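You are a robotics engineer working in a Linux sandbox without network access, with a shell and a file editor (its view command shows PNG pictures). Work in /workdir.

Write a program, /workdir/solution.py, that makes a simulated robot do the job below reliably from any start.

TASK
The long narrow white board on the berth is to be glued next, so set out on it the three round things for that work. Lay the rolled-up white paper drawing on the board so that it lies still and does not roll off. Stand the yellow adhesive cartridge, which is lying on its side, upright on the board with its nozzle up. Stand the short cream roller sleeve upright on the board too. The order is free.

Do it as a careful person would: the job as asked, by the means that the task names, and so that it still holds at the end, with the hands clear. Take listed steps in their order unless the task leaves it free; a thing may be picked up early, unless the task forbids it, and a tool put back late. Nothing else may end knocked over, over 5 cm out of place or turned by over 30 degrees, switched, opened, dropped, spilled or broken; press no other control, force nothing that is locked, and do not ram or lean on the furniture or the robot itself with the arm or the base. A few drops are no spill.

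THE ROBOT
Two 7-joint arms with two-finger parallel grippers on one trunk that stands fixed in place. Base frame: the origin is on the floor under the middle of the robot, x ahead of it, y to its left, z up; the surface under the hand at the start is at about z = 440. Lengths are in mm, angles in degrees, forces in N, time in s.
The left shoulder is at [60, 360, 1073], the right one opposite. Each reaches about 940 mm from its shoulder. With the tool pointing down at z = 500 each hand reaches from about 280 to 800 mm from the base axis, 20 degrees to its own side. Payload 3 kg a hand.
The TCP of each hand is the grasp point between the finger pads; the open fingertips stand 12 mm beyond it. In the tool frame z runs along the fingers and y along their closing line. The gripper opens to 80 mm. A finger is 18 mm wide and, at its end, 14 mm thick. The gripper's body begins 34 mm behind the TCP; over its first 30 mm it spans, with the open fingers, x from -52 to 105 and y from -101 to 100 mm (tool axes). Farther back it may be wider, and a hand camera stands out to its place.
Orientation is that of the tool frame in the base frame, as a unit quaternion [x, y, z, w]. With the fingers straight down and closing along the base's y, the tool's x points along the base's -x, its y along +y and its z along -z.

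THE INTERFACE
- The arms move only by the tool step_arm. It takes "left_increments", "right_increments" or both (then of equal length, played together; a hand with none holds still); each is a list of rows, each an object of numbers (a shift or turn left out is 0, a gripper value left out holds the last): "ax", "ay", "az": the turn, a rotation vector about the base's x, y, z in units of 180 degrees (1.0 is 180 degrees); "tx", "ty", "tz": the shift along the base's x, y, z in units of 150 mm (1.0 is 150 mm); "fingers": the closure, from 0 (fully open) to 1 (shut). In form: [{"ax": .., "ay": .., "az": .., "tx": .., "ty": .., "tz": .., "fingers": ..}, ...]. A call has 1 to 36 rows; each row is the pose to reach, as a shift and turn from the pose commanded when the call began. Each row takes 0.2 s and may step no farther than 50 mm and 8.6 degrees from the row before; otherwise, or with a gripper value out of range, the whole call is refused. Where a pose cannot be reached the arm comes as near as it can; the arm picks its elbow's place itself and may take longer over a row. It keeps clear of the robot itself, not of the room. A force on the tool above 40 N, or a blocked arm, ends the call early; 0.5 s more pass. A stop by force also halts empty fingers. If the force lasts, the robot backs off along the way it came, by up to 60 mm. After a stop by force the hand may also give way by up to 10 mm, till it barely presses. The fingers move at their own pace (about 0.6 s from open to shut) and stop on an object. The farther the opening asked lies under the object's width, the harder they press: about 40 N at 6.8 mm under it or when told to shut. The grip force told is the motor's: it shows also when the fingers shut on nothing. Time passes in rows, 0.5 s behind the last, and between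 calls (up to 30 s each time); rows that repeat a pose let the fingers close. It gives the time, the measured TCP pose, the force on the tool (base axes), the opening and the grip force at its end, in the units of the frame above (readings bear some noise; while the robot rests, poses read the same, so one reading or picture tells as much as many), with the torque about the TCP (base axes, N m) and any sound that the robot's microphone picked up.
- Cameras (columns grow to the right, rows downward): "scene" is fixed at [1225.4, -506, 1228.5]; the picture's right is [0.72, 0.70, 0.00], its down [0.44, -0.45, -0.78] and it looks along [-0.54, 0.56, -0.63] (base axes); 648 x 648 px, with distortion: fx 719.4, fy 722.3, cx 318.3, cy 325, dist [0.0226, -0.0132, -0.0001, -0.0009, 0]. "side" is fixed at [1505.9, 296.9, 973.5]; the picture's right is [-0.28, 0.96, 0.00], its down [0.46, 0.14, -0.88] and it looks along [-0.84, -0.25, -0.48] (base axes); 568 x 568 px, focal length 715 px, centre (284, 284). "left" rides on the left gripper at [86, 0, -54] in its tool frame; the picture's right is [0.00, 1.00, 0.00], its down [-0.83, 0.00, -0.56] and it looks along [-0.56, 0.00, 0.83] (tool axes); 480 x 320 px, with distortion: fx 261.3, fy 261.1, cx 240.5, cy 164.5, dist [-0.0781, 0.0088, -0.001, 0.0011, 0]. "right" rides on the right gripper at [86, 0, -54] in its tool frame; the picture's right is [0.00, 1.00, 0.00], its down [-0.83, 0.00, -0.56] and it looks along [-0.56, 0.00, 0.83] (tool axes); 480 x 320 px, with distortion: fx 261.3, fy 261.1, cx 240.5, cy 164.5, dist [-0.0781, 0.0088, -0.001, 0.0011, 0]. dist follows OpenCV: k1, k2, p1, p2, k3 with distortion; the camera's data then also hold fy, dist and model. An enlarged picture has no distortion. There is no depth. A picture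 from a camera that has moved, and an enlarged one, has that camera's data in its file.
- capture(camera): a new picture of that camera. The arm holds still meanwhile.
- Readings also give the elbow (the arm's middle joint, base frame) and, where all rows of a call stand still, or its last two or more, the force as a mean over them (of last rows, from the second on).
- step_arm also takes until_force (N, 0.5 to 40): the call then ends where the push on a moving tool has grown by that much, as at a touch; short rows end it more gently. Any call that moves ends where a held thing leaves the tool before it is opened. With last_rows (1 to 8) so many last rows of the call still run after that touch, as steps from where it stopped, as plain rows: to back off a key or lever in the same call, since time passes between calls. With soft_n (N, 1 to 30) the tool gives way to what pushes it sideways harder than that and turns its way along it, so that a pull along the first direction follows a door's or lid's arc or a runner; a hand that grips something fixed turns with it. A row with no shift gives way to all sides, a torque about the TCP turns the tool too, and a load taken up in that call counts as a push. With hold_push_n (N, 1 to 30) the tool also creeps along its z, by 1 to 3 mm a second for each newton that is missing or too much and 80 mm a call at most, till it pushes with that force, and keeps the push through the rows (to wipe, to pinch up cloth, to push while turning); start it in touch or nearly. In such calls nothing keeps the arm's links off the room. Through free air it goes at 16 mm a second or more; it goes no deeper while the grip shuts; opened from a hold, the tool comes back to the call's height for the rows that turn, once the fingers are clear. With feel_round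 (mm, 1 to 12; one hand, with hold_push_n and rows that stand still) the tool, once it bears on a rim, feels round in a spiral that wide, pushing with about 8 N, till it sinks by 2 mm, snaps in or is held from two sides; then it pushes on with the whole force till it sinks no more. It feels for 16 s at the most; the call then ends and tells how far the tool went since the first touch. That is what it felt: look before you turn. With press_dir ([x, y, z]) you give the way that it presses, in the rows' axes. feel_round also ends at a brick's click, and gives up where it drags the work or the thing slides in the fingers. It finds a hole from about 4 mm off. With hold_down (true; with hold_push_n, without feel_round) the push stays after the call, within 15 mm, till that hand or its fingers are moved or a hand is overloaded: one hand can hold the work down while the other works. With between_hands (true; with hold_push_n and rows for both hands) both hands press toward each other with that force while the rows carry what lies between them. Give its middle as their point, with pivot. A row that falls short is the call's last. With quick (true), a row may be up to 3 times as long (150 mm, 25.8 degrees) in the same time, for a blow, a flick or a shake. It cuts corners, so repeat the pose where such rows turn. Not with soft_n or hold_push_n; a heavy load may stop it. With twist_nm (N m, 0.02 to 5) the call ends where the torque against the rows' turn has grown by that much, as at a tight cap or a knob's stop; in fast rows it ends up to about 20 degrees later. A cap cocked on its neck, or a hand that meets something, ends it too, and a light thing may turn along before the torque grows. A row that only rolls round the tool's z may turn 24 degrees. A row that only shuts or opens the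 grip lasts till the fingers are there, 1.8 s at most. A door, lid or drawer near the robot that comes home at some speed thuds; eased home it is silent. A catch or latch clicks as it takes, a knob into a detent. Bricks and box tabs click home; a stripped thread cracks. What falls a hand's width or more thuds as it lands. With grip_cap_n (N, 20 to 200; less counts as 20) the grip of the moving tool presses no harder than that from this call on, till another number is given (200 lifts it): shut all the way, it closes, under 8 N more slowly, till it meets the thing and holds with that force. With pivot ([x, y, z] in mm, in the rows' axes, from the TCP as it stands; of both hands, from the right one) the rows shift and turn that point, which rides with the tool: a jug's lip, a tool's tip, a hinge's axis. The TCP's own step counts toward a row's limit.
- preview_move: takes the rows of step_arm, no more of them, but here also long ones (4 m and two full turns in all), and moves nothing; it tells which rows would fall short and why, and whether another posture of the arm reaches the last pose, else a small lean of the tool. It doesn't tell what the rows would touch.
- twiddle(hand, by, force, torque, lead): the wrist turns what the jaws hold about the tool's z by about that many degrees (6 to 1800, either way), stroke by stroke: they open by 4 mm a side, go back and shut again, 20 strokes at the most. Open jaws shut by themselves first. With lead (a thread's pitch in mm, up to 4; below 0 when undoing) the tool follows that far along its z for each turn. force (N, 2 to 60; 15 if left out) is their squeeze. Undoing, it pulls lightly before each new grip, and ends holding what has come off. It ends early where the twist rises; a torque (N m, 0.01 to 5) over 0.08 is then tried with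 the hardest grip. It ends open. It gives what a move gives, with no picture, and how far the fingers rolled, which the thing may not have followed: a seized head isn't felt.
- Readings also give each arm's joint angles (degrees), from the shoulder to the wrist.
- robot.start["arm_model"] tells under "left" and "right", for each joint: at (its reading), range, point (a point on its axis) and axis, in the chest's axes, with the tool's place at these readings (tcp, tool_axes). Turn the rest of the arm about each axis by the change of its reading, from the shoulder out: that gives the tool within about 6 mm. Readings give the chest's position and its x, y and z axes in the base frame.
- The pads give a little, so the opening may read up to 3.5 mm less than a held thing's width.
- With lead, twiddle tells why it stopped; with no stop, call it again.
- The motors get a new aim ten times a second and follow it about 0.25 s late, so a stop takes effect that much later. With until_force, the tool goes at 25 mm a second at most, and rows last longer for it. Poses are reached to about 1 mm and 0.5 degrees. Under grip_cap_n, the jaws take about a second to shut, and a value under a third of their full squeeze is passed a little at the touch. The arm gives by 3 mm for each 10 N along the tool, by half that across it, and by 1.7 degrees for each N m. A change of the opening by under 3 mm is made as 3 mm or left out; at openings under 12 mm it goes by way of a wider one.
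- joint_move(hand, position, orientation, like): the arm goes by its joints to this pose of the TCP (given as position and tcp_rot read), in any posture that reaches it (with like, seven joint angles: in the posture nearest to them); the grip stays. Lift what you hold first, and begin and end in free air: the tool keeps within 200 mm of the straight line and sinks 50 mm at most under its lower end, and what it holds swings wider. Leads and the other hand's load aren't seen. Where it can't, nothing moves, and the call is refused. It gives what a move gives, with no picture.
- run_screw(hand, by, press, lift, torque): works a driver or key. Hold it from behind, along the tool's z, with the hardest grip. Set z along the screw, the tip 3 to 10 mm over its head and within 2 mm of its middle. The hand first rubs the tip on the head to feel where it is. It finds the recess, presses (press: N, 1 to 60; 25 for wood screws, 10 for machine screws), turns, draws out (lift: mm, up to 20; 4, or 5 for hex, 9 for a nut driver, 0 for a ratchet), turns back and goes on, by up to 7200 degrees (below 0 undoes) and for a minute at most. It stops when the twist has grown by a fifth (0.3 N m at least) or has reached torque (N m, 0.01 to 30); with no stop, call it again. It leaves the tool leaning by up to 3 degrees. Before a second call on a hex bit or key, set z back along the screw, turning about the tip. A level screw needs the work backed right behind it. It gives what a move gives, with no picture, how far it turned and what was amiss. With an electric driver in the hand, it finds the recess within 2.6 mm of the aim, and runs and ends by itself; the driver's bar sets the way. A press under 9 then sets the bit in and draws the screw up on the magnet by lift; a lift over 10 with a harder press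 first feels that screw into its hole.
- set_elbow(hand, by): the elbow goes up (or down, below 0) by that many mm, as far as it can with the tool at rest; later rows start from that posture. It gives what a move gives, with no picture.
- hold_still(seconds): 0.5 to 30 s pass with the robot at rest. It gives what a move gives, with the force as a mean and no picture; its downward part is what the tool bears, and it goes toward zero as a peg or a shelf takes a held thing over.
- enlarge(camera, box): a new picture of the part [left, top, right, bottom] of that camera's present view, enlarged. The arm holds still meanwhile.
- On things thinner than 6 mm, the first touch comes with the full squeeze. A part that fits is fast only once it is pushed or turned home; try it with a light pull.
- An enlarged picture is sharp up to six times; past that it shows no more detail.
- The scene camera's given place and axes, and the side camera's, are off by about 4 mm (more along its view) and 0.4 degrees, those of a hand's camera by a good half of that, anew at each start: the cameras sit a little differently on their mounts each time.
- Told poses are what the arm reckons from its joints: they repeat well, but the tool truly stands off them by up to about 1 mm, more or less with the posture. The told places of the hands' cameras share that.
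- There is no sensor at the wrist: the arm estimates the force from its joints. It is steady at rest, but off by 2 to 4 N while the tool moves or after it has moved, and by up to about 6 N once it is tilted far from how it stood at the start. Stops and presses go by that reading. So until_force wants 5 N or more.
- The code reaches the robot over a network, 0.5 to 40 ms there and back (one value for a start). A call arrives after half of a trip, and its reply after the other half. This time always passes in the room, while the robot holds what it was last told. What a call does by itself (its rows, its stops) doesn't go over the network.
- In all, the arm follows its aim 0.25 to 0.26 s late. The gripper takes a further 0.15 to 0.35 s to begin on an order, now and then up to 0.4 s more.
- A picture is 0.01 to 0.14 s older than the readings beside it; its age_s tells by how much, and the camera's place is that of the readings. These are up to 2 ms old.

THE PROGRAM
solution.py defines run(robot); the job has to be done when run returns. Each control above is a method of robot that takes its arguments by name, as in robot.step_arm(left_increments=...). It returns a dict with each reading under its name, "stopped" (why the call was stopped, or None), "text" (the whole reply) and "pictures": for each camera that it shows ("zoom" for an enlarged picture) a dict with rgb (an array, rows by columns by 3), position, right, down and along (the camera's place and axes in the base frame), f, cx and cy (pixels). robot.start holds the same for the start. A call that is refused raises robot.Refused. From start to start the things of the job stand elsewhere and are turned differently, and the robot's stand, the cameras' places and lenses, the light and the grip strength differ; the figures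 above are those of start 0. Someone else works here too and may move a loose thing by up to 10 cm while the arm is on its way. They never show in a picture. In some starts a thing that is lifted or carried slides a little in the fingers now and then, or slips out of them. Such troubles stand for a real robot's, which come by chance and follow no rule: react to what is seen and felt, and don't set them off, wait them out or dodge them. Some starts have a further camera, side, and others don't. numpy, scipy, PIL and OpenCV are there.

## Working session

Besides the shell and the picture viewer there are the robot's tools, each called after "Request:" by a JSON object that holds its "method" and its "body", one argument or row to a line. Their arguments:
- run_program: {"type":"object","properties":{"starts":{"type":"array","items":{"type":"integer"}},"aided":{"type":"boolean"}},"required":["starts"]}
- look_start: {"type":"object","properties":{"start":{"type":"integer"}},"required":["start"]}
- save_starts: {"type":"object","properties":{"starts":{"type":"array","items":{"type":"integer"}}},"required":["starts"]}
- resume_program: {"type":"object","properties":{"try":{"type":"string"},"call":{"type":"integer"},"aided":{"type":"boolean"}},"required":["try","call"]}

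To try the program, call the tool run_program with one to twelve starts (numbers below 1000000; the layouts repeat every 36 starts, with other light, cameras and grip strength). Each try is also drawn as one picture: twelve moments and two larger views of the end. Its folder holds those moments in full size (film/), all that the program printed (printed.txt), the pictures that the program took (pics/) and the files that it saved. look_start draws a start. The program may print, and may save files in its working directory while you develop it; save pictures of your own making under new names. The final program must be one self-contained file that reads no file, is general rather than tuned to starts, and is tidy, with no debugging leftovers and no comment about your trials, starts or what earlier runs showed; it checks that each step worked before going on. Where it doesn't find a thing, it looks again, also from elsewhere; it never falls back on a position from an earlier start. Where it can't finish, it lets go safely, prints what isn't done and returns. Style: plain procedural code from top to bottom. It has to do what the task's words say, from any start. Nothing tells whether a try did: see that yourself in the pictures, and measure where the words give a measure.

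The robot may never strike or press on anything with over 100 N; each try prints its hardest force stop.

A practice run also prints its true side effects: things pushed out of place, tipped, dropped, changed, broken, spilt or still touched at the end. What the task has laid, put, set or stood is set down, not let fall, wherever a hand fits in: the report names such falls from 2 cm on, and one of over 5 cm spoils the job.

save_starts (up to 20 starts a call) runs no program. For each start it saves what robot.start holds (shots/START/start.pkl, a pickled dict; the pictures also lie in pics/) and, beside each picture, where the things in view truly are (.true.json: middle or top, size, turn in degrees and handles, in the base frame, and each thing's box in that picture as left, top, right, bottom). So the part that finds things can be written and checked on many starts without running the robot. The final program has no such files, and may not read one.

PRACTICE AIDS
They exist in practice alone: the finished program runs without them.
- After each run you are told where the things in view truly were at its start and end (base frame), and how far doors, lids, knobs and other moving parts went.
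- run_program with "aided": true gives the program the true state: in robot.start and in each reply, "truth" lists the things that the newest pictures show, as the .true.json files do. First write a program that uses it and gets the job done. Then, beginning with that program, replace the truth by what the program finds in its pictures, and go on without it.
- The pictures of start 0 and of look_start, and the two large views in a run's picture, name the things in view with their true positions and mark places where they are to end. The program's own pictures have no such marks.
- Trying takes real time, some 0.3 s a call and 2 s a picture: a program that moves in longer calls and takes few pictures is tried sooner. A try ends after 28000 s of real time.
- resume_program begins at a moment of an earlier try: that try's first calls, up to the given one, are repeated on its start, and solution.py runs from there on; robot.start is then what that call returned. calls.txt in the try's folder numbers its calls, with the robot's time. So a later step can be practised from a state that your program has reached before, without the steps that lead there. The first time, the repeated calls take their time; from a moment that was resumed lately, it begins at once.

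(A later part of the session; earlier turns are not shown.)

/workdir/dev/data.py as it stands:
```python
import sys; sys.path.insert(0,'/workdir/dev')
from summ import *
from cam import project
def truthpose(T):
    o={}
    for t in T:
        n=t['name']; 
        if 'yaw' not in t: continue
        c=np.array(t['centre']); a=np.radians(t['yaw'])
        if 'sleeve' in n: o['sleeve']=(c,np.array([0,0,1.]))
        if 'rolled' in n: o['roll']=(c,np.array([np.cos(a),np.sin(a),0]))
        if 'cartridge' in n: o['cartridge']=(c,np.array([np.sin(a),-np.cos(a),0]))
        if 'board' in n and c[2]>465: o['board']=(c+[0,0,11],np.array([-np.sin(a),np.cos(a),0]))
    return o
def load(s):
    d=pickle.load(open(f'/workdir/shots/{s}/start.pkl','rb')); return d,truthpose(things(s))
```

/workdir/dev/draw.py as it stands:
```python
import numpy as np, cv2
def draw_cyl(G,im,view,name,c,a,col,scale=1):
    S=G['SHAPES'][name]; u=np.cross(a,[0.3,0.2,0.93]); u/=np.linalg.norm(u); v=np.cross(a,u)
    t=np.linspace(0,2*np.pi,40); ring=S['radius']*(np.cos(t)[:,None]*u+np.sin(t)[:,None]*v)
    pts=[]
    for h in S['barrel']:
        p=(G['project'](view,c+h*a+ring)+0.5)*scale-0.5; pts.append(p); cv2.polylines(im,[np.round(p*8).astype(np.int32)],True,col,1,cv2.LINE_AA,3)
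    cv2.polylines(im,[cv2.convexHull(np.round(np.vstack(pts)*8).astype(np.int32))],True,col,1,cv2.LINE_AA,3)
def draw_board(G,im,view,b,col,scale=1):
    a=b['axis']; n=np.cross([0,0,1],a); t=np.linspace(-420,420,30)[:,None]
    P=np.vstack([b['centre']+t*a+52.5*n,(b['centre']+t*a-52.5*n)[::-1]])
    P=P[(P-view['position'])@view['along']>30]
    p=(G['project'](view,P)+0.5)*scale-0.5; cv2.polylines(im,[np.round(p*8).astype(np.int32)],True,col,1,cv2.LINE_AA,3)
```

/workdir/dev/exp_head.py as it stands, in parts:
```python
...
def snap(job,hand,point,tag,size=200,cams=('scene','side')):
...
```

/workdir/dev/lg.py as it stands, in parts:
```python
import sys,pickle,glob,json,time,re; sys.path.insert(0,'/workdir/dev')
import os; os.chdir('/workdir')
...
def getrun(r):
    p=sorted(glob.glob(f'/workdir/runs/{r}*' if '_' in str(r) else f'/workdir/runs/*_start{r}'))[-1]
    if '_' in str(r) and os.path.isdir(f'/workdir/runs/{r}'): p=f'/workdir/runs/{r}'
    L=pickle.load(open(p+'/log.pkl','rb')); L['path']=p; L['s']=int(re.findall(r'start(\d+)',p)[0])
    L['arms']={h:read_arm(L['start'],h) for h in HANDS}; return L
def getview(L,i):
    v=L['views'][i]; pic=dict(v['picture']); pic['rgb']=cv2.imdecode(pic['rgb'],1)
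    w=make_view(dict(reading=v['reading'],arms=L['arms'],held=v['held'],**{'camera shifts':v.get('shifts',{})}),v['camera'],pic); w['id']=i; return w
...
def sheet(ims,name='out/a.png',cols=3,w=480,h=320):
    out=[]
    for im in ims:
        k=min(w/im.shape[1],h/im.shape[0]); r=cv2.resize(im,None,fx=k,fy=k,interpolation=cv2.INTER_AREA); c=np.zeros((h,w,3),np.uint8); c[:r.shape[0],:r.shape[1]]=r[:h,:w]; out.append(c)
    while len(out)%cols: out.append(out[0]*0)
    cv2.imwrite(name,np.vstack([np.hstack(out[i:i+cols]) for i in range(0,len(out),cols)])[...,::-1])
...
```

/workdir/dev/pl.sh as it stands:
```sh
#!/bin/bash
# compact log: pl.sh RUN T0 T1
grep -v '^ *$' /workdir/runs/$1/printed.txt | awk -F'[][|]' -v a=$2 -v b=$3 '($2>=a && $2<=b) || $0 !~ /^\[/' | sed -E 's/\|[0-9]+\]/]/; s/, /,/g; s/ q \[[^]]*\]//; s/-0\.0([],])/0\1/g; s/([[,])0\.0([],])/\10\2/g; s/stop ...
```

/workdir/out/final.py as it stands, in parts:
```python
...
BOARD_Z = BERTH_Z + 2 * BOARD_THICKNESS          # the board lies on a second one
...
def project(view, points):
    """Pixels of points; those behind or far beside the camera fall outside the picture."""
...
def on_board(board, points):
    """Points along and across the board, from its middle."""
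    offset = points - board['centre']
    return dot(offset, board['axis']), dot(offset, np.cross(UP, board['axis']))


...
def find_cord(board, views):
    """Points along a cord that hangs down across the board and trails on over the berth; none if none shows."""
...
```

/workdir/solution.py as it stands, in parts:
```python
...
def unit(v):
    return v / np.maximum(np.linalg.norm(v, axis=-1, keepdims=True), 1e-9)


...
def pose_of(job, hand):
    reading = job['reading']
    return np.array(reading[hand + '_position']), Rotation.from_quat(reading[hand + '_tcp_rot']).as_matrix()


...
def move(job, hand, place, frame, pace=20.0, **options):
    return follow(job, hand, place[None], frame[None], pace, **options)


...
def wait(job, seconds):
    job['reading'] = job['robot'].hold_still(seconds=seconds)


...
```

```bash
cd /workdir && for s in 125 137; do echo == $s; dev/pl.sh 025_start$s 24 400 140 | grep -v -e route -e "loc cart" -e stock | awk '/grasps sleeve/{n++} n<3 || !/send/' | head -48; done
```

```text
== 125
[24] send r 8 [514,2,761] z [0,0,-1.0] e1 w 80.0 g 0 F [1,0,0] 
[24] BOARD board_ [649,187,484] ax[1.0,0.06,0] m0.68
[24] loc roll v2 _ [507,-138,458] ax[0.89,0.46,0.02] m0.73 
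[24] loc slee v2 ^ [677,59,490] ax[0,0.0,1.0] m0.85 
[24] BOARD board_ [647,187,484] ax[1.0,0.07,0] m0.70
[24] loc roll v2 _ [506,-137,459] ax[0.88,0.47,0.03] m0.75 
[24] loc slee v2 ^ [676,59,490] ax[0,0.0,1.0] m0.88 
[24] cord [[445,-453,443],[599,3,443],[589,210,638]] {'scene': [3,-5,-3],'side': [-2,0,0]}
[24] grasps roll [('r',0.85,[-40,0,2],[0,0.0,-1.0],[-0.9,-0.5,0]),('l',1.23,[-20,0,2],[0.1,-0.1,-1.0],[-0.9,-0.5,0])]
[57] send r 8 [468,-157,589] z [0,0.0,-1.0] e0 w 54.1 g 0 F [0,1,1] 
[57] loc roll v10 _ [510,-135,462] ax[0.88,0.47,0.06] m0.74 
[59] send r 6 [472,-156,521] z [0,0.0,-1.0] e0 w 54.1 g 0 F [1,0,1] 
[59] loc roll v11 _ [511,-134,460] ax[0.87,0.49,0.04] m0.63 
[62] send r 13 [476,-154,460] z [0,0.0,-1.0] e0 w 54.1 g 0 F [0,0,2] 
[64] send r 3 [476,-154,460] z [0,0.0,-1.0] e1 w 30.1 g 21 F [0,0,2] 
[69] send r 19 [494,-48,569] z [-0.5,0.2,-0.8] e1 w 30.1 g 21 F [1,0,0] 
[73] send r 18 [581,6,578] z [0,0.6,-0.8] e0 w 30.1 g 21 F [1,-1,-2] 
[77] send r 18 [625,138,748] z [0,0.6,-0.8] e1 w 30.2 g 22 F [1,-2,-2] 
[79] shed True [589,-90,464] [0.22,0.98,0]
[79] placings [(0.94,-120,[0,0,-1.0],[-1.0,-0.1,0]),(3.15,-290,[0,0.0,-1.0],[1.0,0.1,0])]
[83] send r 14 [421,195,608] z [-0.1,0.4,-0.9] e0 w 30.2 g 22 F [0,2,0] 
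[86] send r 13 [416,172,541] z [0,0,-1.0] e1 w 30.2 g 21 F [1,0,1] 
[90] send r 12 [487,175,520] z [0,0,-1.0] e1 w 30.2 g 21 F [0,1,0] 
[91] send r 13 [488,175,518] z [0,0,-1.0] e31 w 30.2 g 22 F [0,1,0] STOP3: force
[93] send r 13 [488,176,507] z [0,0,-1.0] e19 w 30.1 g 22 F [0,0,0] STOP8: force
[95] send r 8 [487,176,499] z [0,0,-1.0] e11 w 30.1 g 20 F [1,1,1] STOP6: force
[96] send r 3 [487,175,498] z [0,0.0,-1.0] e1 w 37.1 g 0 F [1,0,0] 
[98] send r 3 [487,175,498] z [0,0.0,-1.0] e0 w 54.1 g 0 F [1,0,0] 
[100] send r 6 [486,174,568] z [0,0.0,-1.0] e1 w 54.1 g 0 F [2,0,1] 
[102] loc roll v14 _ [522,179,501] ax[1.0,0.07,0.01] m0.69 
[102] loc slee v14 _ [739,77,458] ax[0.96,0.28,0] m0.85 
[102] grasps sleeve []
[102] nudged
[108] loc roll v18 _ [523,178,501] ax[1.0,0.07,0.01] m0.68 
[108] loc slee v18 _ [739,77,458] ax[0.96,0.27,0] m0.86 
[108] grasps sleeve []
[108] nudged
[115] loc roll v22 _ [521,178,501] ax[1.0,0.07,-0.01] m0.69 
[115] loc slee v22 _ [739,78,458] ax[0.96,0.28,0] m0.84 
[115] grasps sleeve []
[115] nudged
[123] loc roll v26 _ [522,178,501] ax[1.0,0.08,-0.01] m0.69 
[123] loc slee v26 _ [740,77,458] ax[0.96,0.28,0] m0.85 
[123] grasps sleeve []
[123] nudged
[131] loc roll v30 _ [521,178,501] ax[1.0,0.08,-0.01] m0.69 
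[131] loc slee v30 _ [739,77,458] ax[0.96,0.27,0] m0.85 
[131] grasps sleeve []
== 137
[52] send r 8 [462,-253,593] z [0.1,0,-1.0] e0 w 54.1 g 0 F [0,-2,0] 
[52] loc roll v10 _ [516,-263,468] ax[0.97,-0.22,0.12] m0.71 
[54] send r 6 [469,-252,525] z [0.1,0,-1.0] e1 w 54.1 g 0 F [0,-1,0] 
[54] loc roll v11 _ [515,-262,469] ax[0.97,-0.22,0.13] m0.70 
[57] send r 12 [476,-253,466] z [0.1,0,-1.0] e1 w 54.1 g 0 F [-1,-2,0] 
[58] send r 3 [476,-253,466] z [0.1,0,-1.0] e0 w 30.1 g 20 F [-1,-2,0] 
[64] send r 24 [572,-192,595] z [-0.2,0.6,-0.8] e1 w 30.1 g 20 F [-2,-1,0] 
[69] send r 24 [690,-9,702] z [0.2,0.6,-0.8] e0 w 30.4 g 20 F [0,0,1] 
[71] shed True [595,-280,480] [0.38,0.93,0]
[71] placings [(0.22,-110,[0,0,-1.0],[-1.0,-0.1,0]),(4.43,-290,[0,0.0,-1.0],[1.0,0.1,0])]
[78] send r 24 [429,69,542] z [0,0.0,-1.0] e1 w 30.4 g 20 F [0,-1,0] 
[82] send r 12 [499,73,520] z [0,0.0,-1.0] e1 w 30.1 g 20 F [-1,-2,0] 
[84] send r 13 [499,73,503] z [0,0,-1.0] e15 w 30.1 g 20 F [0,0,2] STOP9: force
[85] send r 3 [499,73,503] z [0,0,-1.0] e0 w 37.3 g 0 F [0,0,0] 
[87] send r 3 [499,74,503] z [0,0,-1.0] e1 w 54.3 g 0 F [0,0,0] 
[88] send r 6 [499,73,573] z [0,0,-1.0] e1 w 54.3 g 0 F [0,-1,0] 
[90] loc roll v14 _ [543,75,500] ax[1.0,0.06,0] m0.68 
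[90] loc slee v14 _ [759,-125,458] ax[0.9,-0.44,0] m0.83 
[90] grasps sleeve []
[90] nudged
[98] loc roll v18 _ [543,75,500] ax[1.0,0.06,0] m0.68 
[98] loc slee v18 _ [759,-125,458] ax[0.9,-0.43,0] m0.83 
[98] grasps sleeve []
[98] nudged
[104] loc roll v22 _ [543,75,500] ax[1.0,0.06,0] m0.68 
[104] loc slee v22 _ [759,-125,458] ax[0.9,-0.43,0] m0.83 
[104] grasps sleeve []
[104] nudged
[110] loc roll v26 _ [543,75,500] ax[1.0,0.06,0] m0.68 
[110] loc slee v26 _ [759,-125,458] ax[0.9,-0.43,0] m0.84 
[110] grasps sleeve []
[110] nudged
[116] loc roll v30 _ [543,75,500] ax[1.0,0.06,0] m0.69 
[116] loc slee v30 _ [759,-125,458] ax[0.9,-0.43,0] m0.84 
[116] grasps sleeve []
[116] nudged
[124] loc roll v34 _ [543,75,500] ax[1.0,0.05,0] m0.68 
[124] loc slee v34 _ [759,-125,458] ax[0.9,-0.43,0] m0.83 
[124] grasps sleeve []
[124] nudged
[130] loc roll v38 _ [543,75,500] ax[1.0,0.05,0] m0.68 
[130] loc slee v38 _ [759,-125,458] ax[0.91,-0.42,0] m0.84 
[130] grasps sleeve []
[130] nudged
[135] loc roll v42 _ [538,75,500] ax[1.0,0.08,0] m0.72 
[135] loc slee v42 _ [759,-125,458] ax[0.9,-0.43,0] m0.83 
[135] grasps sleeve []
[135] nudged
```

```bash
cd /workdir && cat > dev/film.py <<'EOF'
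import sys,glob,cv2,numpy as np
rows=[]
for a in sys.argv[1:]:
    r,ids=a.split(':'); fs=sorted(glob.glob(f'/workdir/runs/{r}/film/*.png'))
    for i in map(int,ids.split(',')):
        im=cv2.resize(cv2.imread(fs[i]),(380,380),interpolation=cv2.INTER_AREA); im=(255*(im/255.)**0.8).astype(np.uint8)
        cv2.putText(im,r[9:]+' '+fs[i].split('/')[-1][3:-4],(3,18),0,0.6,(0,0,255),2); rows.append(im)
while len(rows)%4: rows.append(rows[0]*0)
cv2.imwrite('/workdir/out/a.png',np.vstack([np.hstack(rows[i:i+4]) for i in range(0,len(rows),4)]))
EOF
ls runs/025_start125/film runs/025_start137/film | tr '\n' ' '; python3 dev/film.py 025_start125:1,2,3,11 025_start137:1,2,3,11
```

```text
runs/025_start125/film: 00_0s.png 01_15s.png 02_62s.png 03_83s.png 04_100s.png 05_115s.png 06_123s.png 07_139s.png 08_154s.png 09_173s.png 10_216s.png 11_227s.png  runs/025_start137/film: 00_0s.png 01_15s.png 02_57s.png 03_78s.png 04_90s.png 05_104s.png 06_111s.png 07_124s.png 08_143s.png 09_164s.png 10_190s.png 11_204s.png 
```

View /workdir/out/a.png

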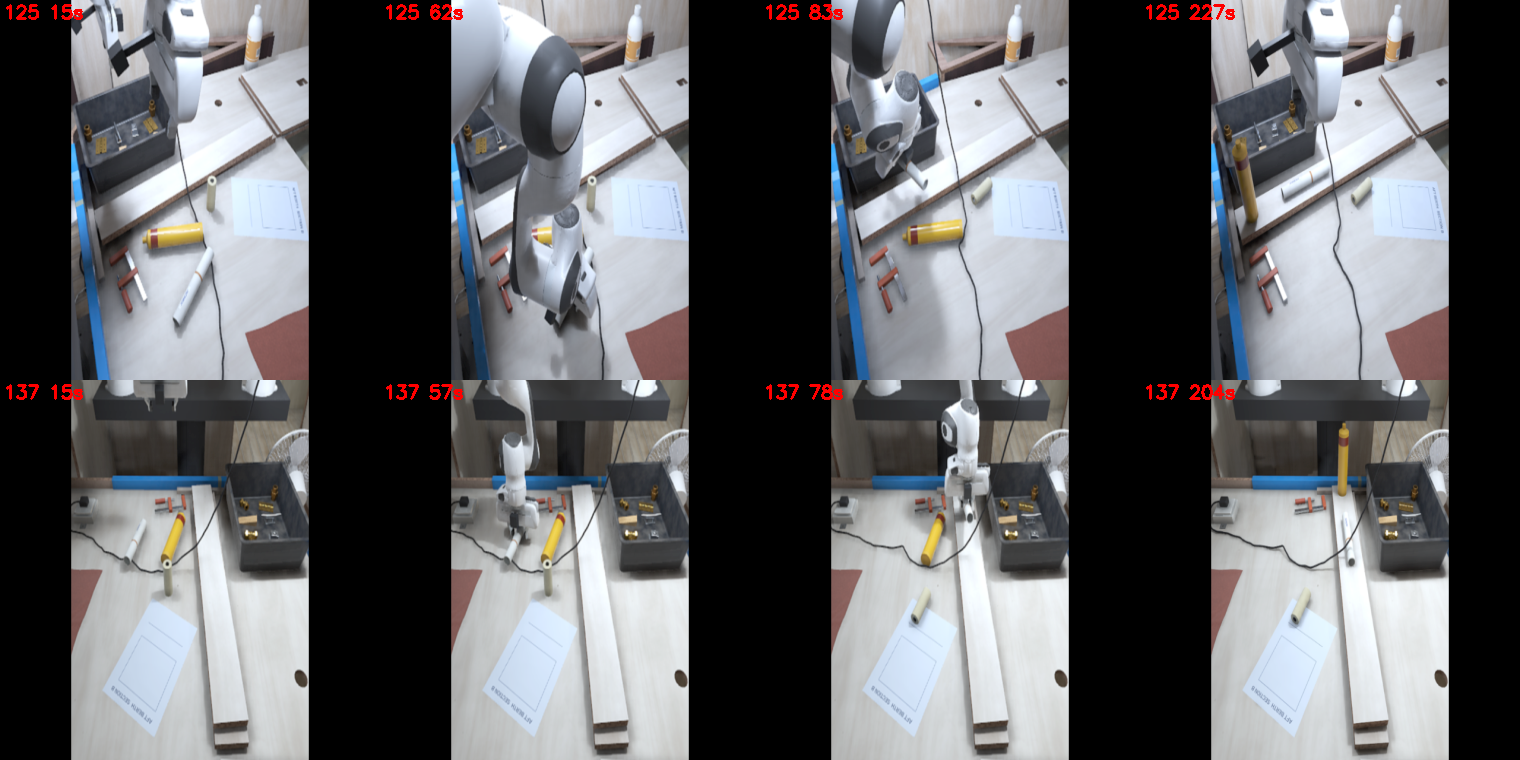

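```bash
cd /workdir && for s in 159 128; do echo == $s; dev/pl.sh 025_start$s 22 400 130 | grep -v -e route -e stock -e "loc slee" -e "loc cart v2 " | awk '/grasps sleeve/{n=1} /grasps roll/{n=0} n<1 || !/send/' | head -64; done
```

```text
== 159
[50] send r 6 [536,-238,591] z [0,0,-1.0] e1 w 54.0 g 0 F [-2,0,0] 
[50] loc roll v10 _ [575,-243,461] ax[-0.98,0.21,0.05] m0.70 
[52] send r 6 [539,-235,525] z [0,0,-1.0] e1 w 54.0 g 0 F [0,1,1] 
[52] loc roll v11 _ [575,-243,463] ax[-0.98,0.18,-0.06] m0.55 
[56] send r 16 [536,-236,462] z [0.1,0,-1.0] e0 w 54.0 g 0 F [0,0,1] 
[59] send r 3 [536,-235,462] z [0.1,0,-1.0] e0 w 30.4 g 19 F [0,0,1] 
[64] send r 25 [630,-174,582] z [-0.1,0.6,-0.8] e1 w 30.4 g 20 F [-2,-1,2] 
[70] send r 24 [740,17,693] z [0.1,0.6,-0.8] e1 w 30.8 g 21 F [-1,0,-2] 
[71] shed True [647,-256,467] [0.37,0.93,0]
[71] placings [(0.21,-110,[0,0,-1.0],[-1.0,-0.1,0]),(4.35,-250,[0,0,-1.0],[1.0,0.1,0])]
[78] send r 23 [478,69,542] z [0,0,-1.0] e0 w 30.8 g 21 F [-1,1,0] 
[83] send r 12 [548,74,520] z [0,0,-1.0] e0 w 30.8 g 20 F [-1,1,0] 
[84] send r 13 [548,74,517] z [0,0,-1.0] e29 w 30.8 g 20 F [-1,1,1] STOP4: force
[85] send r 12 [548,74,514] z [0,0,-1.0] e26 w 30.4 g 20 F [0,-1,0] STOP4: force
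[87] send r 11 [548,74,511] z [0,0,-1.0] e23 w 30.4 g 20 F [0,0,1] STOP4: force
[88] send r 3 [547,74,511] z [0,0,-1.0] e1 w 37.6 g 0 F [0,0,2] 
[90] send r 3 [547,74,511] z [0,0,-1.0] e0 w 53.6 g 0 F [-1,1,2] 
[91] send r 6 [547,74,581] z [0,0,-1.0] e0 w 53.6 g 0 F [0,0,1] 
[93] loc roll v14 _ [560,-47,460] ax[-0.95,0.31,-0.04] m0.73 
[93] loc cart v14 _ [537,-83,465] ax[-0.94,0.33,-0.01] m0.76 
[93] grasps roll []
[93] nudged
[100] loc roll v18 _ [560,-47,460] ax[-0.95,0.31,-0.04] m0.73 
[100] loc cart v18 _ [537,-83,465] ax[-0.95,0.33,-0.01] m0.75 
[100] grasps roll []
[100] nudged
[106] loc roll v22 _ [560,-47,460] ax[-0.95,0.31,-0.04] m0.73 
[106] loc cart v22 _ [537,-83,465] ax[-0.95,0.33,-0.01] m0.76 
[106] grasps roll []
[106] nudged
[112] loc roll v26 _ [560,-47,460] ax[-0.95,0.32,-0.04] m0.73 
[112] loc cart v26 _ [537,-83,465] ax[-0.95,0.33,-0.01] m0.76 
[112] grasps roll []
[112] nudged
[118] loc roll v30 _ [560,-47,460] ax[-0.95,0.31,-0.04] m0.73 
[118] loc cart v30 _ [537,-83,465] ax[-0.94,0.33,-0.01] m0.76 
[118] grasps roll []
[118] nudged
[123] loc roll v34 _ [560,-47,460] ax[-0.95,0.32,-0.04] m0.73 
[123] loc cart v34 _ [537,-83,465] ax[-0.94,0.33,-0.01] m0.75 
[123] grasps roll []
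[123] nudged
[130] loc roll v38 _ [560,-47,460] ax[-0.95,0.32,-0.04] m0.73 
[130] loc cart v38 _ [537,-83,465] ax[-0.94,0.33,-0.01] m0.75 
[130] grasps roll []
[130] nudged
[137] loc roll v42 _ [560,-47,460] ax[-0.95,0.32,-0.04] m0.73 
[137] loc cart v42 _ [537,-83,465] ax[-0.95,0.33,-0.01] m0.76 
[137] grasps roll []
[137] nudged
[144] loc roll v46 _ [560,-47,460] ax[-0.95,0.31,-0.04] m0.73 
[144] loc cart v46 _ [537,-83,465] ax[-0.95,0.33,-0.01] m0.76 
[144] grasps roll []
[144] nudged
[151] loc roll v50 _ [560,-47,460] ax[-0.95,0.31,-0.04] m0.73 
[151] loc cart v50 _ [537,-83,465] ax[-0.95,0.33,-0.01] m0.75 
[151] grasps sleeve [('r',0.05,[5,0,32],[0.2,0,-1.0],[-1.0,0,-0.2]),('r',0.07,[5,0,32],[0.2,0.1,-1.0],[-0.9,-0.5,-0.2])]
[176] placings [(0.02,-140,[0.2,0,-1.0],[-1.0,0,-0.2]),(0.04,-140,[0.2,0.1,-1.0],[-0.9,-0.5,-0.2])]
[193] loc roll v58 _ [560,-46,460] ax[-0.95,0.32,-0.04] m0.73 
[193] loc cart v58 _ [536,-82,466] ax[-0.95,0.33,0.02] m0.84 
[193] grasps cartridge [('r',5.18,[-5,0,2],[0.1,0.3,-0.9],[-0.9,0.3,0]),('r',5.76,[5,0,2],[0.1,0.3,-0.9],[0.9,-0.3,0])]
[204] loc cart v62 _ [539,-82,464] ax[-0.95,0.32,-0.01] m0.73 
[207] loc cart v63 _ [539,-84,465] ax[-0.95,0.3,-0.01] m0.77 
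[246] nudged
== 128
[24] send r 7 [526,-102,760] z [0,0,-1.0] e1 w 80.0 g 0 F [1,-1,0] 
[24] BOARD board_ [654,133,484] ax[1.0,0.07,0] m0.70
[24] loc roll v2 _ [502,-263,473] ax[-0.9,0.4,-0.16] m0.73 
[24] BOARD board_ [654,134,484] ax[1.0,0.07,0] m0.73
[24] loc roll v2 _ [502,-264,471] ax[-0.9,0.4,-0.15] m0.77 
[24] cord [[431,-542,443],[619,-100,443],[586,136,604]] {'scene': [-7,0,3],'side': [-1,1,2]}
[24] grasps roll [('r',0.54,[-40,0,2],[0.1,-0.1,-1.0],[-0.9,0.4,-0.1]),('r',1.11,[59,0,12],[0.3,-0.1,-0.9],[0.9,-0.4,0.3])]
[55] send r 8 [448,-239,596] z [0.1,-0.1,-1.0] e1 w 54.0 g 0 F [1,0,-1] 
[55] loc roll v10 _ [504,-262,456] ax[-0.92,0.39,0] m0.69 
[58] send r 7 [468,-247,519] z [0,0,-1.0] e1 w 54.0 g 0 F [1,0,1] 
[58] loc roll v11 _ [500,-261,466] ax[-0.91,0.4,-0.1] m0.66 
[62] send r 15 [464,-245,464] z [0.1,0,-1.0] e1 w 54.0 g 0 F [0,0,1] 
[64] send r 3 [464,-245,464] z [0.1,0,-1.0] e0 w 30.5 g 16 F [0,0,0] 
[69] send r 24 [545,-211,586] z [0,0.6,-0.8] e1 w 30.5 g 17 F [1,0,2] 
[74] send r 24 [663,-16,706] z [0.2,0.6,-0.8] e1 w 31.0 g 18 F [2,-1,2] 
[76] shed True [551,-283,471] [0.42,0.91,0]
[76] placings [(0.52,-120,[0,0,-1.0],[-1.0,-0.1,0]),(4.81,-160,[0,0,-1.0],[1.0,0.1,0])]
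[80] send r 13 [440,124,604] z [-0.1,0.4,-0.9] e1 w 31.0 g 18 F [2,0,0] 
[84] send r 13 [425,118,542] z [0,0,-1.0] e1 w 31.0 g 18 F [1,-1,-1] 
[88] send r 12 [494,123,519] z [0,0,-1.0] e1 w 31.0 g 18 F [0,-1,0] 
[90] send r 13 [494,123,504] z [0,0.0,-1.0] e16 w 30.5 g 17 F [0,-1,1] STOP9: force
[91] send r 7 [495,123,503] z [0,0.0,-1.0] e15 w 30.5 g 17 F [0,-1,1] STOP3: force
[92] send r 3 [494,122,503] z [0,0.0,-1.0] e1 w 36.5 g 0 F [0,-1,0] 
[94] send r 3 [494,122,503] z [0,0.0,-1.0] e0 w 53.5 g 0 F [0,-1,0] 
[96] send r 6 [494,122,573] z [0,0.0,-1.0] e0 w 53.5 g 0 F [0,0,0] 
[98] loc roll v14 _ [479,22,500] ax[-0.83,0.55,0] m0.56 
[98] loc cart v14 None LOST
[98] grasps roll [('l',1.61,[-80,0,2],[0,0,-1.0],[-0.8,0.6,0]),('r',1.61,[-80,0,2],[0,0,-1.0],[-0.8,0.6,0])]
[112] send r 15 [420,-140,950] z [-0.2,0,-1.0] e0 w 53.5 g 0 F [0,0,-1] 
[118] send l 15 [412,66,632] z [0,0,-1.0] e1 w 54.0 g 0 F [-2,-2,-1] 
[118] loc roll v18 _ [483,16,500] ax[-0.87,0.49,0] m0.62 
[120] send l 6 [414,55,562] z [0,0,-1.0] e1 w 54.0 g 0 F [0,1,-1] 
[120] loc roll v19 _ [477,17,497] ax[-0.88,0.47,0.03] m0.68 
[123] send l 13 [407,55,501] z [0,0,-1.0] e0 w 54.0 g 0 F [-2,-1,0] 
[126] send l 3 [407,55,501] z [0,0,-1.0] e0 w 0.0 g 6 F [-2,-1,0] 
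[128] send l 3 [407,55,501] z [0,0,-1.0] e0 w 54.2 g 0 F [-2,-1,0] 
[130] send l 10 [410,53,612] z [0,0,-1.0] e1 w 54.2 g 0 F [1,0,-2] 
[132] loc roll v20 _ [475,18,504] ax[-0.89,0.45,-0.04] m0.49 
[132] loc cart v20 _ [491,-31,464] ax[-0.95,0.32,0.01] m0.64 
[132] grasps roll [('r',1.5,[-20,0,2],[-0.1,-0.3,-0.9],[-0.9,0.5,0]),('l',1.59,[-20,0,2],[-0.1,-0.3,-0.9],[-0.9,0.5,0])]
[145] send l 16 [370,330,999] z [-0.2,0,-1.0] e1 w 54.2 g 0 F [3,-2,0] 
[150] send r 13 [473,69,627] z [-0.1,-0.3,-0.9] e1 w 53.5 g 0 F [0,-1,-2] 
[150] loc roll v24 _ [481,20,497] ax[-0.83,0.55,0.03] m0.71 
[152] send r 7 [478,48,557] z [-0.2,-0.3,-0.9] e1 w 53.5 g 0 F [1,-1,-1] 
[152] loc roll v25 _ [480,23,498] ax[-0.81,0.59,0.02] m0.70 
[156] send r 13 [465,36,501] z [-0.2,-0.3,-0.9] e0 w 53.5 g 0 F [2,-2,0] 
[158] send r 3 [464,36,500] z [-0.2,-0.3,-0.9] e1 w 0.0 g 8 F [0,0,-1] 
[160] send r 3 [464,35,500] z [-0.2,-0.3,-0.9] e0 w 54.0 g 0 F [0,-1,-1] 
[163] send r 10 [489,64,604] z [-0.2,-0.3,-0.9] e1 w 54.0 g 0 F [-1,0,-1] 
[165] loc roll v26 _ [470,24,500] ax[-0.88,0.47,0] m0.59 
[165] loc cart v26 _ [491,-32,464] ax[-0.95,0.31,0] m0.48 
[165] grasps roll [('r',2.23,[-40,0,2],[0,0,-1.0],[-0.9,0.5,0]),('l',2.24,[-40,0,2],[0,0,-1.0],[-0.9,0.5,0])]
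[176] send r 5 [434,44,632] z [0,0,-1.0] e1 w 54.0 g 0 F [0,0,1] 
[176] loc roll v30 _ [460,19,500] ax[-0.9,0.44,0] m0.68 
[178] send r 6 [424,36,561] z [0,0,-1.0] e1 w 54.0 g 0 F [1,0,0] 
[178] loc roll v31 _ [453,23,500] ax[-0.9,0.44,0] m0.70 
[181] send r 13 [417,40,502] z [0,0,-1.0] e0 w 54.0 g 0 F [1,0,0] 
[184] send r 3 [417,40,502] z [0,0,-1.0] e0 w 0.0 g 5 F [1,0,0] 
[186] send r 3 [417,40,502] z [0,0,-1.0] e0 w 54.0 g 0 F [1,0,0] 
[188] send r 10 [417,41,613] z [0,0,-1.0] e1 w 54.0 g 0 F [0,-1,0] 
[190] loc roll v32 _ [460,18,499] ax[-0.9,0.43,0.01] m0.54 
[190] loc cart v32 _ [492,-33,464] ax[-0.95,0.3,0] m0.53 
[190] grasps roll [('r',2.43,[-20,0,2],[-0.2,-0.3,-0.9],[0.9,-0.4,0]),('l',2.6,[79,0,16],[0.2,-0.1,-1.0],[0.9,-0.4,0.2])]
[204] send r 13 [434,28,631] z [-0.1,-0.2,-1.0] e1 w 54.0 g 0 F [0,0,-1] 
```

```bash
cd /workdir && python3 dev/film.py 025_start159:2,3,4,11 025_start128:1,2,3,4,5,6,7,11
```

```text
(no output)
```

View /workdir/out/a.png

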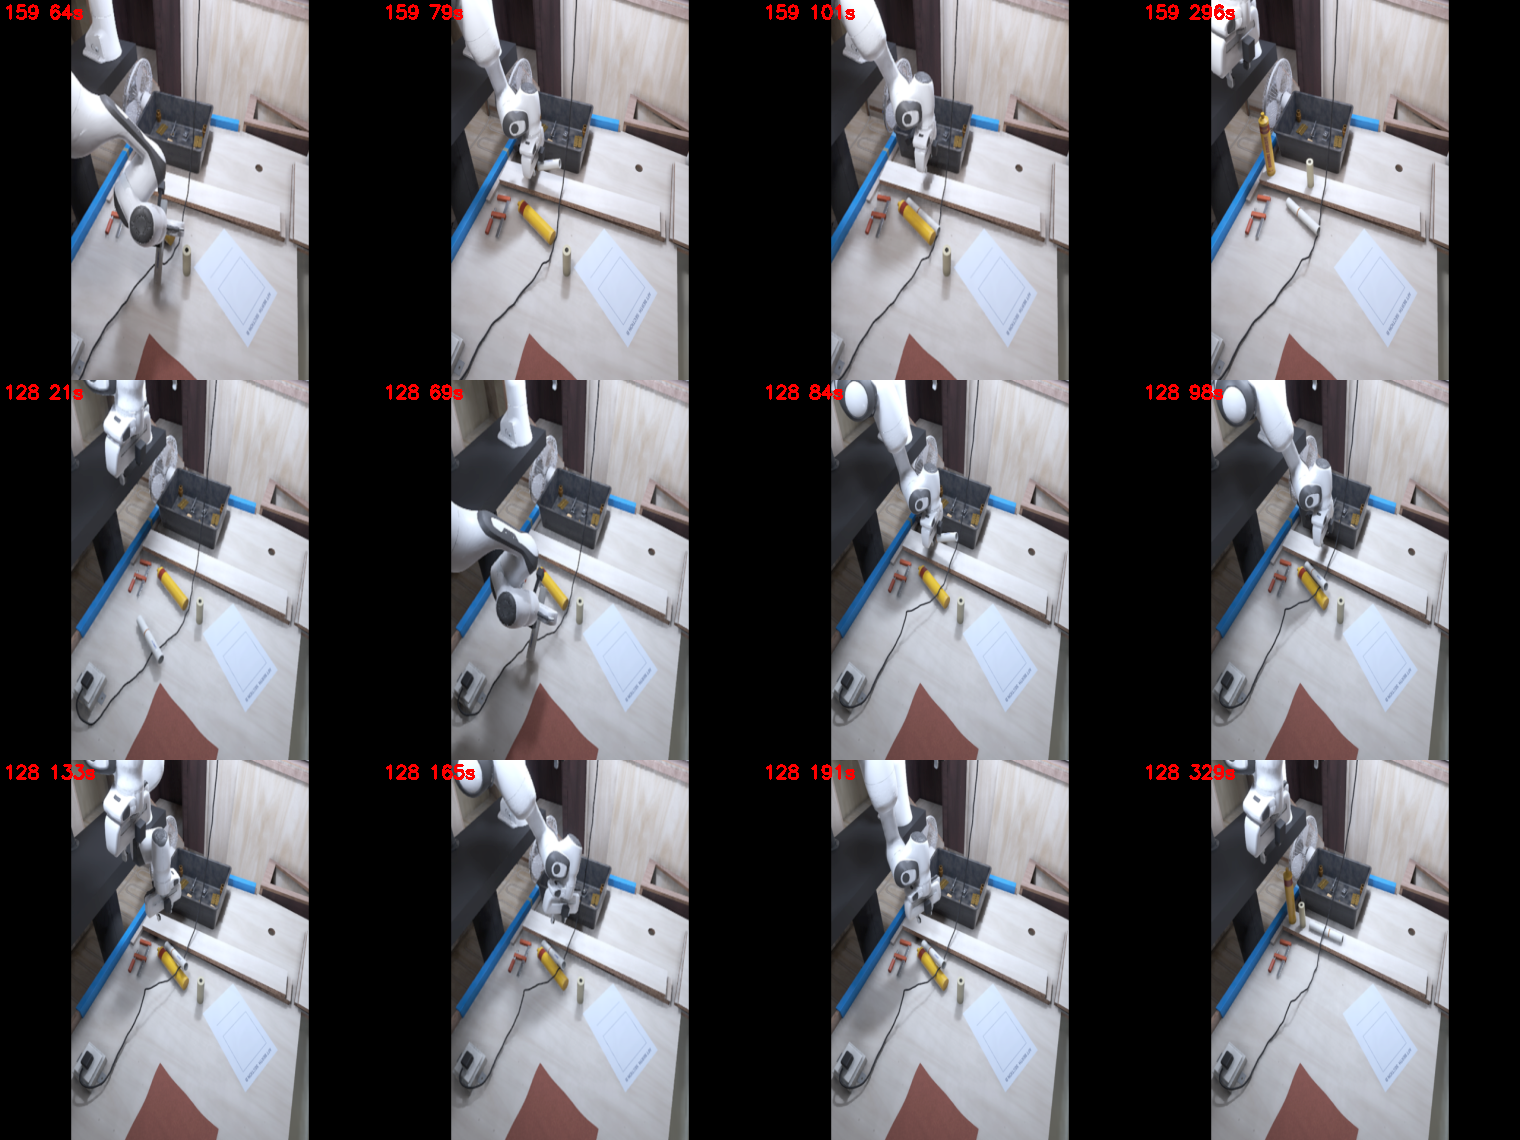

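```bash
cd /workdir && cat > dev/t_cord2.py <<'EOF'
import sys; sys.path.insert(0,'/workdir/dev')
import lg
from lg import *
ims=[]
def desc(b,c):
    if not len(c): return 'none'
    al,ac=on_board(b,c); o=[]
    for a in (-150,-52,0,52):
        i=np.argmin(np.abs(ac-a)); o.append('(%4.0f,%3.0f)'%(al[i],c[i,2]-BOARD_Z))
    return ' '.join(o)
for r in sys.argv[1:]:
    L=getrun(r); e=[e for e in L['events'] if e['kind']=='stock'][-1]; b=e['board']
    loc=[x for x in L['events'] if x['kind']=='locate' and x['name']=='roll' and len(x['views'])>=3 and x['t']>e['t']]
    out=[desc(b,e['cord'])]
    for x in (loc[0],loc[-1]):
        vs=[getview(L,i) for i in x['views']]; c=find_cord(b,vs); out.append(desc(b,c))
        if x is loc[0]:
            im=vs[0]['rgb'].copy()
            for p in project(vs[0],c[::4]): cv2.circle(im,(int(p[0]),int(p[1])),2,(255,0,255),-1)
            cv2.putText(im,r[9:],(5,25),0,0.9,(255,0,0),2); ims.append(im)
    print(r[9:],' | '.join(out))
sheet(ims,cols=4,w=390,h=260)
EOF
python3 dev/t_cord2.py 022_start112 022_start116 022_start131 025_start144 025_start159 025_start125 025_start126 025_start128 025_start137 025_start113 025_start120 025_start127
```

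```text
112 ( -55,-25) ( -65, 46) ( -70,117) ( -75,209) | ( -37,-36) ( -47, 19) ( -52, 80) ( -58,166) | ( -44,-33) ( -50, 27) ( -54, 87) ( -57,173)
116 ( -48,-12) ( -61, 65) ( -68,131) ( -75,217) | ( -25,-40) ( -35,  1) ( -40, 60) ( -45,145) | ( -27,-39) ( -38,  8) ( -44, 66) ( -49,147)
131 ( -47,-17) ( -54, 66) ( -57,134) ( -61,236) | ( -48, -7) ( -50,160) ( -50,353) ( -51,679) | ( -48,-17) ( -51, 62) ( -52,135) ( -54,232)
144 ( -55,-40) ( -62,  7) ( -66, 66) ( -70,152) | ( -57,-28) ( -56, 31) ( -55, 90) ( -54,164) | ( -76,-31) ( -73, 35) ( -71,102) ( -70,194)
159 ( -44,-20) ( -51, 58) ( -55,131) ( -59,233) | ( -64,-41) ( -60, -6) ( -58, 46) ( -55,131) | ( -63,-41) ( -59, -6) ( -56, 42) ( -54,127)
125 ( -60,-38) ( -58, 26) ( -57,100) ( -56,214) | (  55,-41) (  25,  3) (  10, 62) (  -6,157) | ( -19,-41) ( -20,  2) ( -21, 56) ( -21,141)
126 ( -60,-25) ( -67, 44) ( -72,110) ( -76,201) | ( -49,-41) ( -49, -8) ( -49, 37) ( -49,103) | ( -35,-39) ( -35,  2) ( -35, 49) ( -35,116)
128 ( -58,-24) ( -64, 46) ( -68,112) ( -71,198) | (-190,-41) (-161,-39) (-140,-17) (-120, 34) | (-157,-39) (-159,  3) (-160, 45) (-161,111)
137 ( -43,-15) ( -49, 61) ( -53,128) ( -56,214) | ( -42,-39) ( -47, 10) ( -49, 70) ( -51,156) | ( -45,-40) ( -48,  5) ( -49, 64) ( -50,151)
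113 ( -58,-28) ( -63, 39) ( -65,101) ( -68,191) | ( -54,-25) ( -57, 45) ( -58,111) ( -59,202) | ( -62,-33) ( -64, 32) ( -65, 99) ( -66,196)
120 ( -57,-38) ( -64, 16) ( -67, 77) ( -70,169) | ( -88,-37) ( -73, 19) ( -65, 80) ( -57,175) | ( -78,-39) ( -74, 14) ( -72, 75) ( -69,171)
127 ( -62,-33) ( -68, 23) ( -71, 77) ( -74,152) | (-138,-38) ( -76, 12) ( -40, 74) (  -7,159) | ( -68,-34) ( -69, 23) ( -69, 78) ( -69,163)
```

View /workdir/out/a.png

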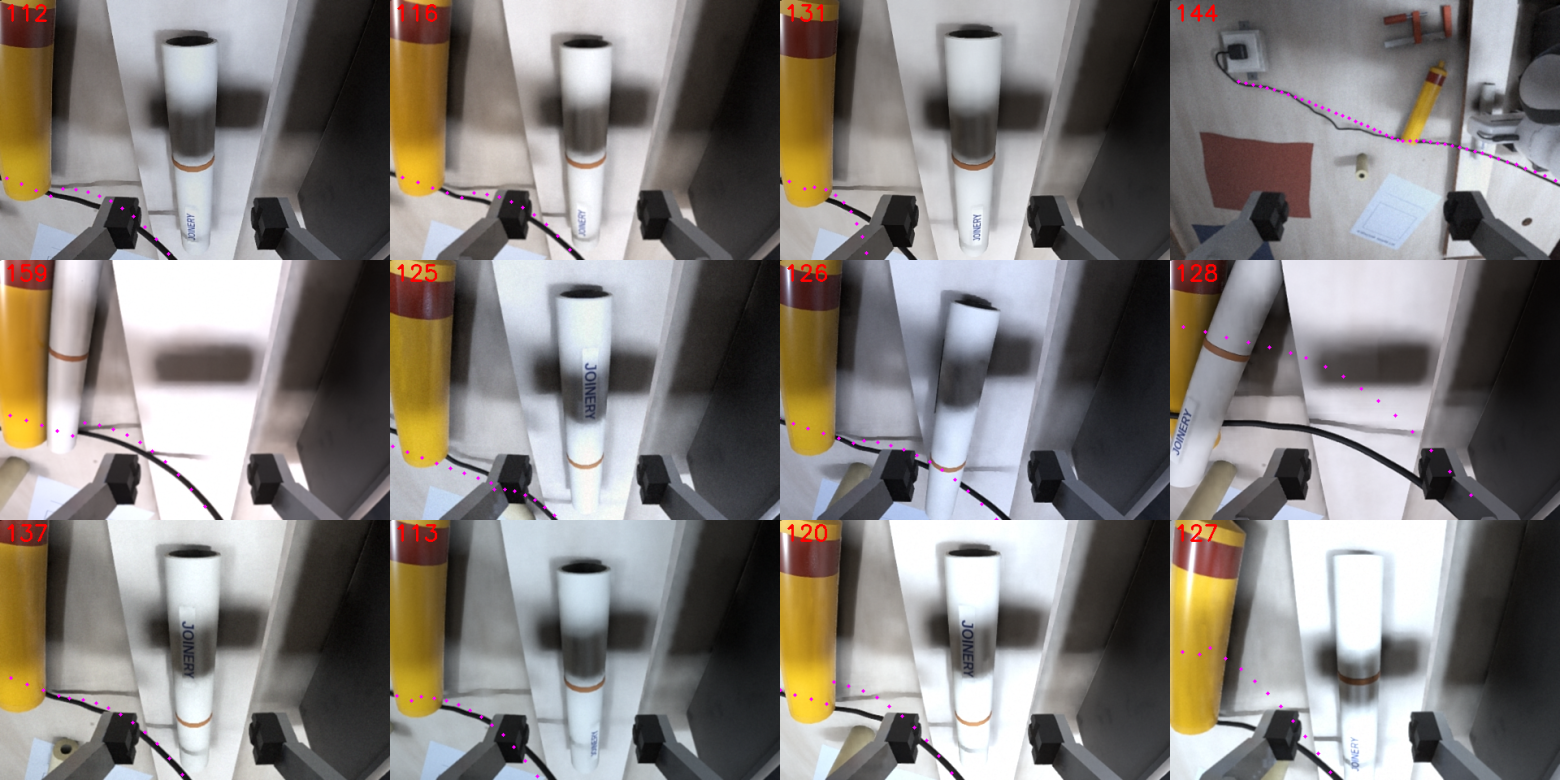

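```bash
cd /workdir && sed -n 17,26p runs/025_start128/calls.txt | tr '\n' ';'; cat > dev/exp6.py <<'EOF'
def run(robot):
    job=dict(robot=robot,reading=robot.start,held=None); h='right'; p,F=pose_of(job,h)
    a=F[:,0]*np.sign(F[2,0]); c=np.array([570.,-80,520])
    snap(job,h,c,'d0',260,('scene','side'))
    for d in (25,50,75,100):
        move(job,h,p+d*unit(a*[1,1,0.7]),F,8.0); wait(job,0.6); snap(job,h,c,f'd{d}',260,('scene','side'))
    print(' '*3000)
EOF
cat src/*.py dev/exp_head.py dev/exp6.py > solution.py
```

```text
17 57.6 s step_arm;18 57.6 s capture;19 61.5 s step_arm;20 63.6 s step_arm;21 69.2 s step_arm;22 74.5 s step_arm;23 76.0 s hold_still;24 80.5 s step_arm;25 83.6 s step_arm;26 83.7 s capture;
```

Request:
{"method": "resume_program", "body": {
  "try": "025_start128",
  "call": 23
}}

```text
start 128: the program ran to its end; ended at 86 s after 20 calls; force stops 0; side effects: plan joinery is still touched; picture: runs/026_start128/film.png
truly, at the start (base frame, mm): roller sleeve middle [684.0, -74.0, 490.0], turned -109.0 degrees; lining board middle [650.0, 136.0, 473.0], turned -86.0 degrees; rolled joinery drawing middle [511.0, -267.0, 467.0], turned 155.0 degrees; bonding adhesive cartridge middle [488.0, -30.0, 463.0], turned -108.0 degrees; work light cord middle [578.0, 30.0, 798.0]; lining board middle [670.0, 148.0, 451.0], turned -87.0 degrees; oak wedge middle [560.0, 340.0, 454.0], turned -103.0 degrees; small clamp middle [298.0, -64.0, 449.0], turned -80.0 degrees; parts crate middle [430.0, 395.0, 502.0], turned -87.0 degrees; brass hinge middle [560.0, 455.0, 447.0], turned -79.0 degrees; oak wedge middle [390.0, 340.0, 454.0], turned -99.0 degrees; door catch middle [475.0, 455.0, 455.0], turned -99.0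 degrees; bronze union middle [590.0, 505.0, 469.0], turned -90.0 degrees; work light plug middle [350.0, -500.0, 482.0], turned 0.0 degrees; deck cleat middle [390.0, 455.0, 460.0], turned -87.0 degrees
truly, at the end (base frame, mm): roller sleeve middle [687.0, -70.0, 490.0], turned -121.0 degrees; lining board middle [650.0, 136.0, 473.0], turned -86.0 degrees; rolled joinery drawing middle [673.0, 21.0, 742.0], turned 73.0 degrees; bonding adhesive cartridge middle [491.0, -20.0, 464.0], turned -108.0 degrees; work light cord middle [528.0, 82.0, 804.0]; lining board middle [670.0, 148.0, 451.0], turned -87.0 degrees; drawing sheet middle [900.0, -90.0, 440.0], its own corners [[818.0, 72.0, 440.0], [720.0, -113.0, 440.0], [982.0, -252.0, 440.0], [1080.0, -67.0, 440.0]], 100% lying open; oak wedge middle [560.0, 340.0, 454.0], turned -103.0 degrees
```

```bash
cd /workdir && cp runs/026_start128/sheet.png out/a.png; grep -v '^ *$' runs/026_start128/printed.txt
```

```text
d0 [663. -16. 706.] w 31.0 g 18.1 F [1.6, -0.2, 2.1] 
d25 [669.   4. 718.] w 31.0 g 18.3 F [0.9, -0.3, 1.4] 
d50 [675.  26. 732.] w 31.0 g 17.5 F [1.1, -0.1, 1.6] 
d75 [681.  46. 745.] w 31.0 g 17.8 F [1.8, 0.7, 1.0] 
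d100 [687.  66. 757.] w 31.0 g 18.0 F [1.9, -0.7, 1.0] 
```

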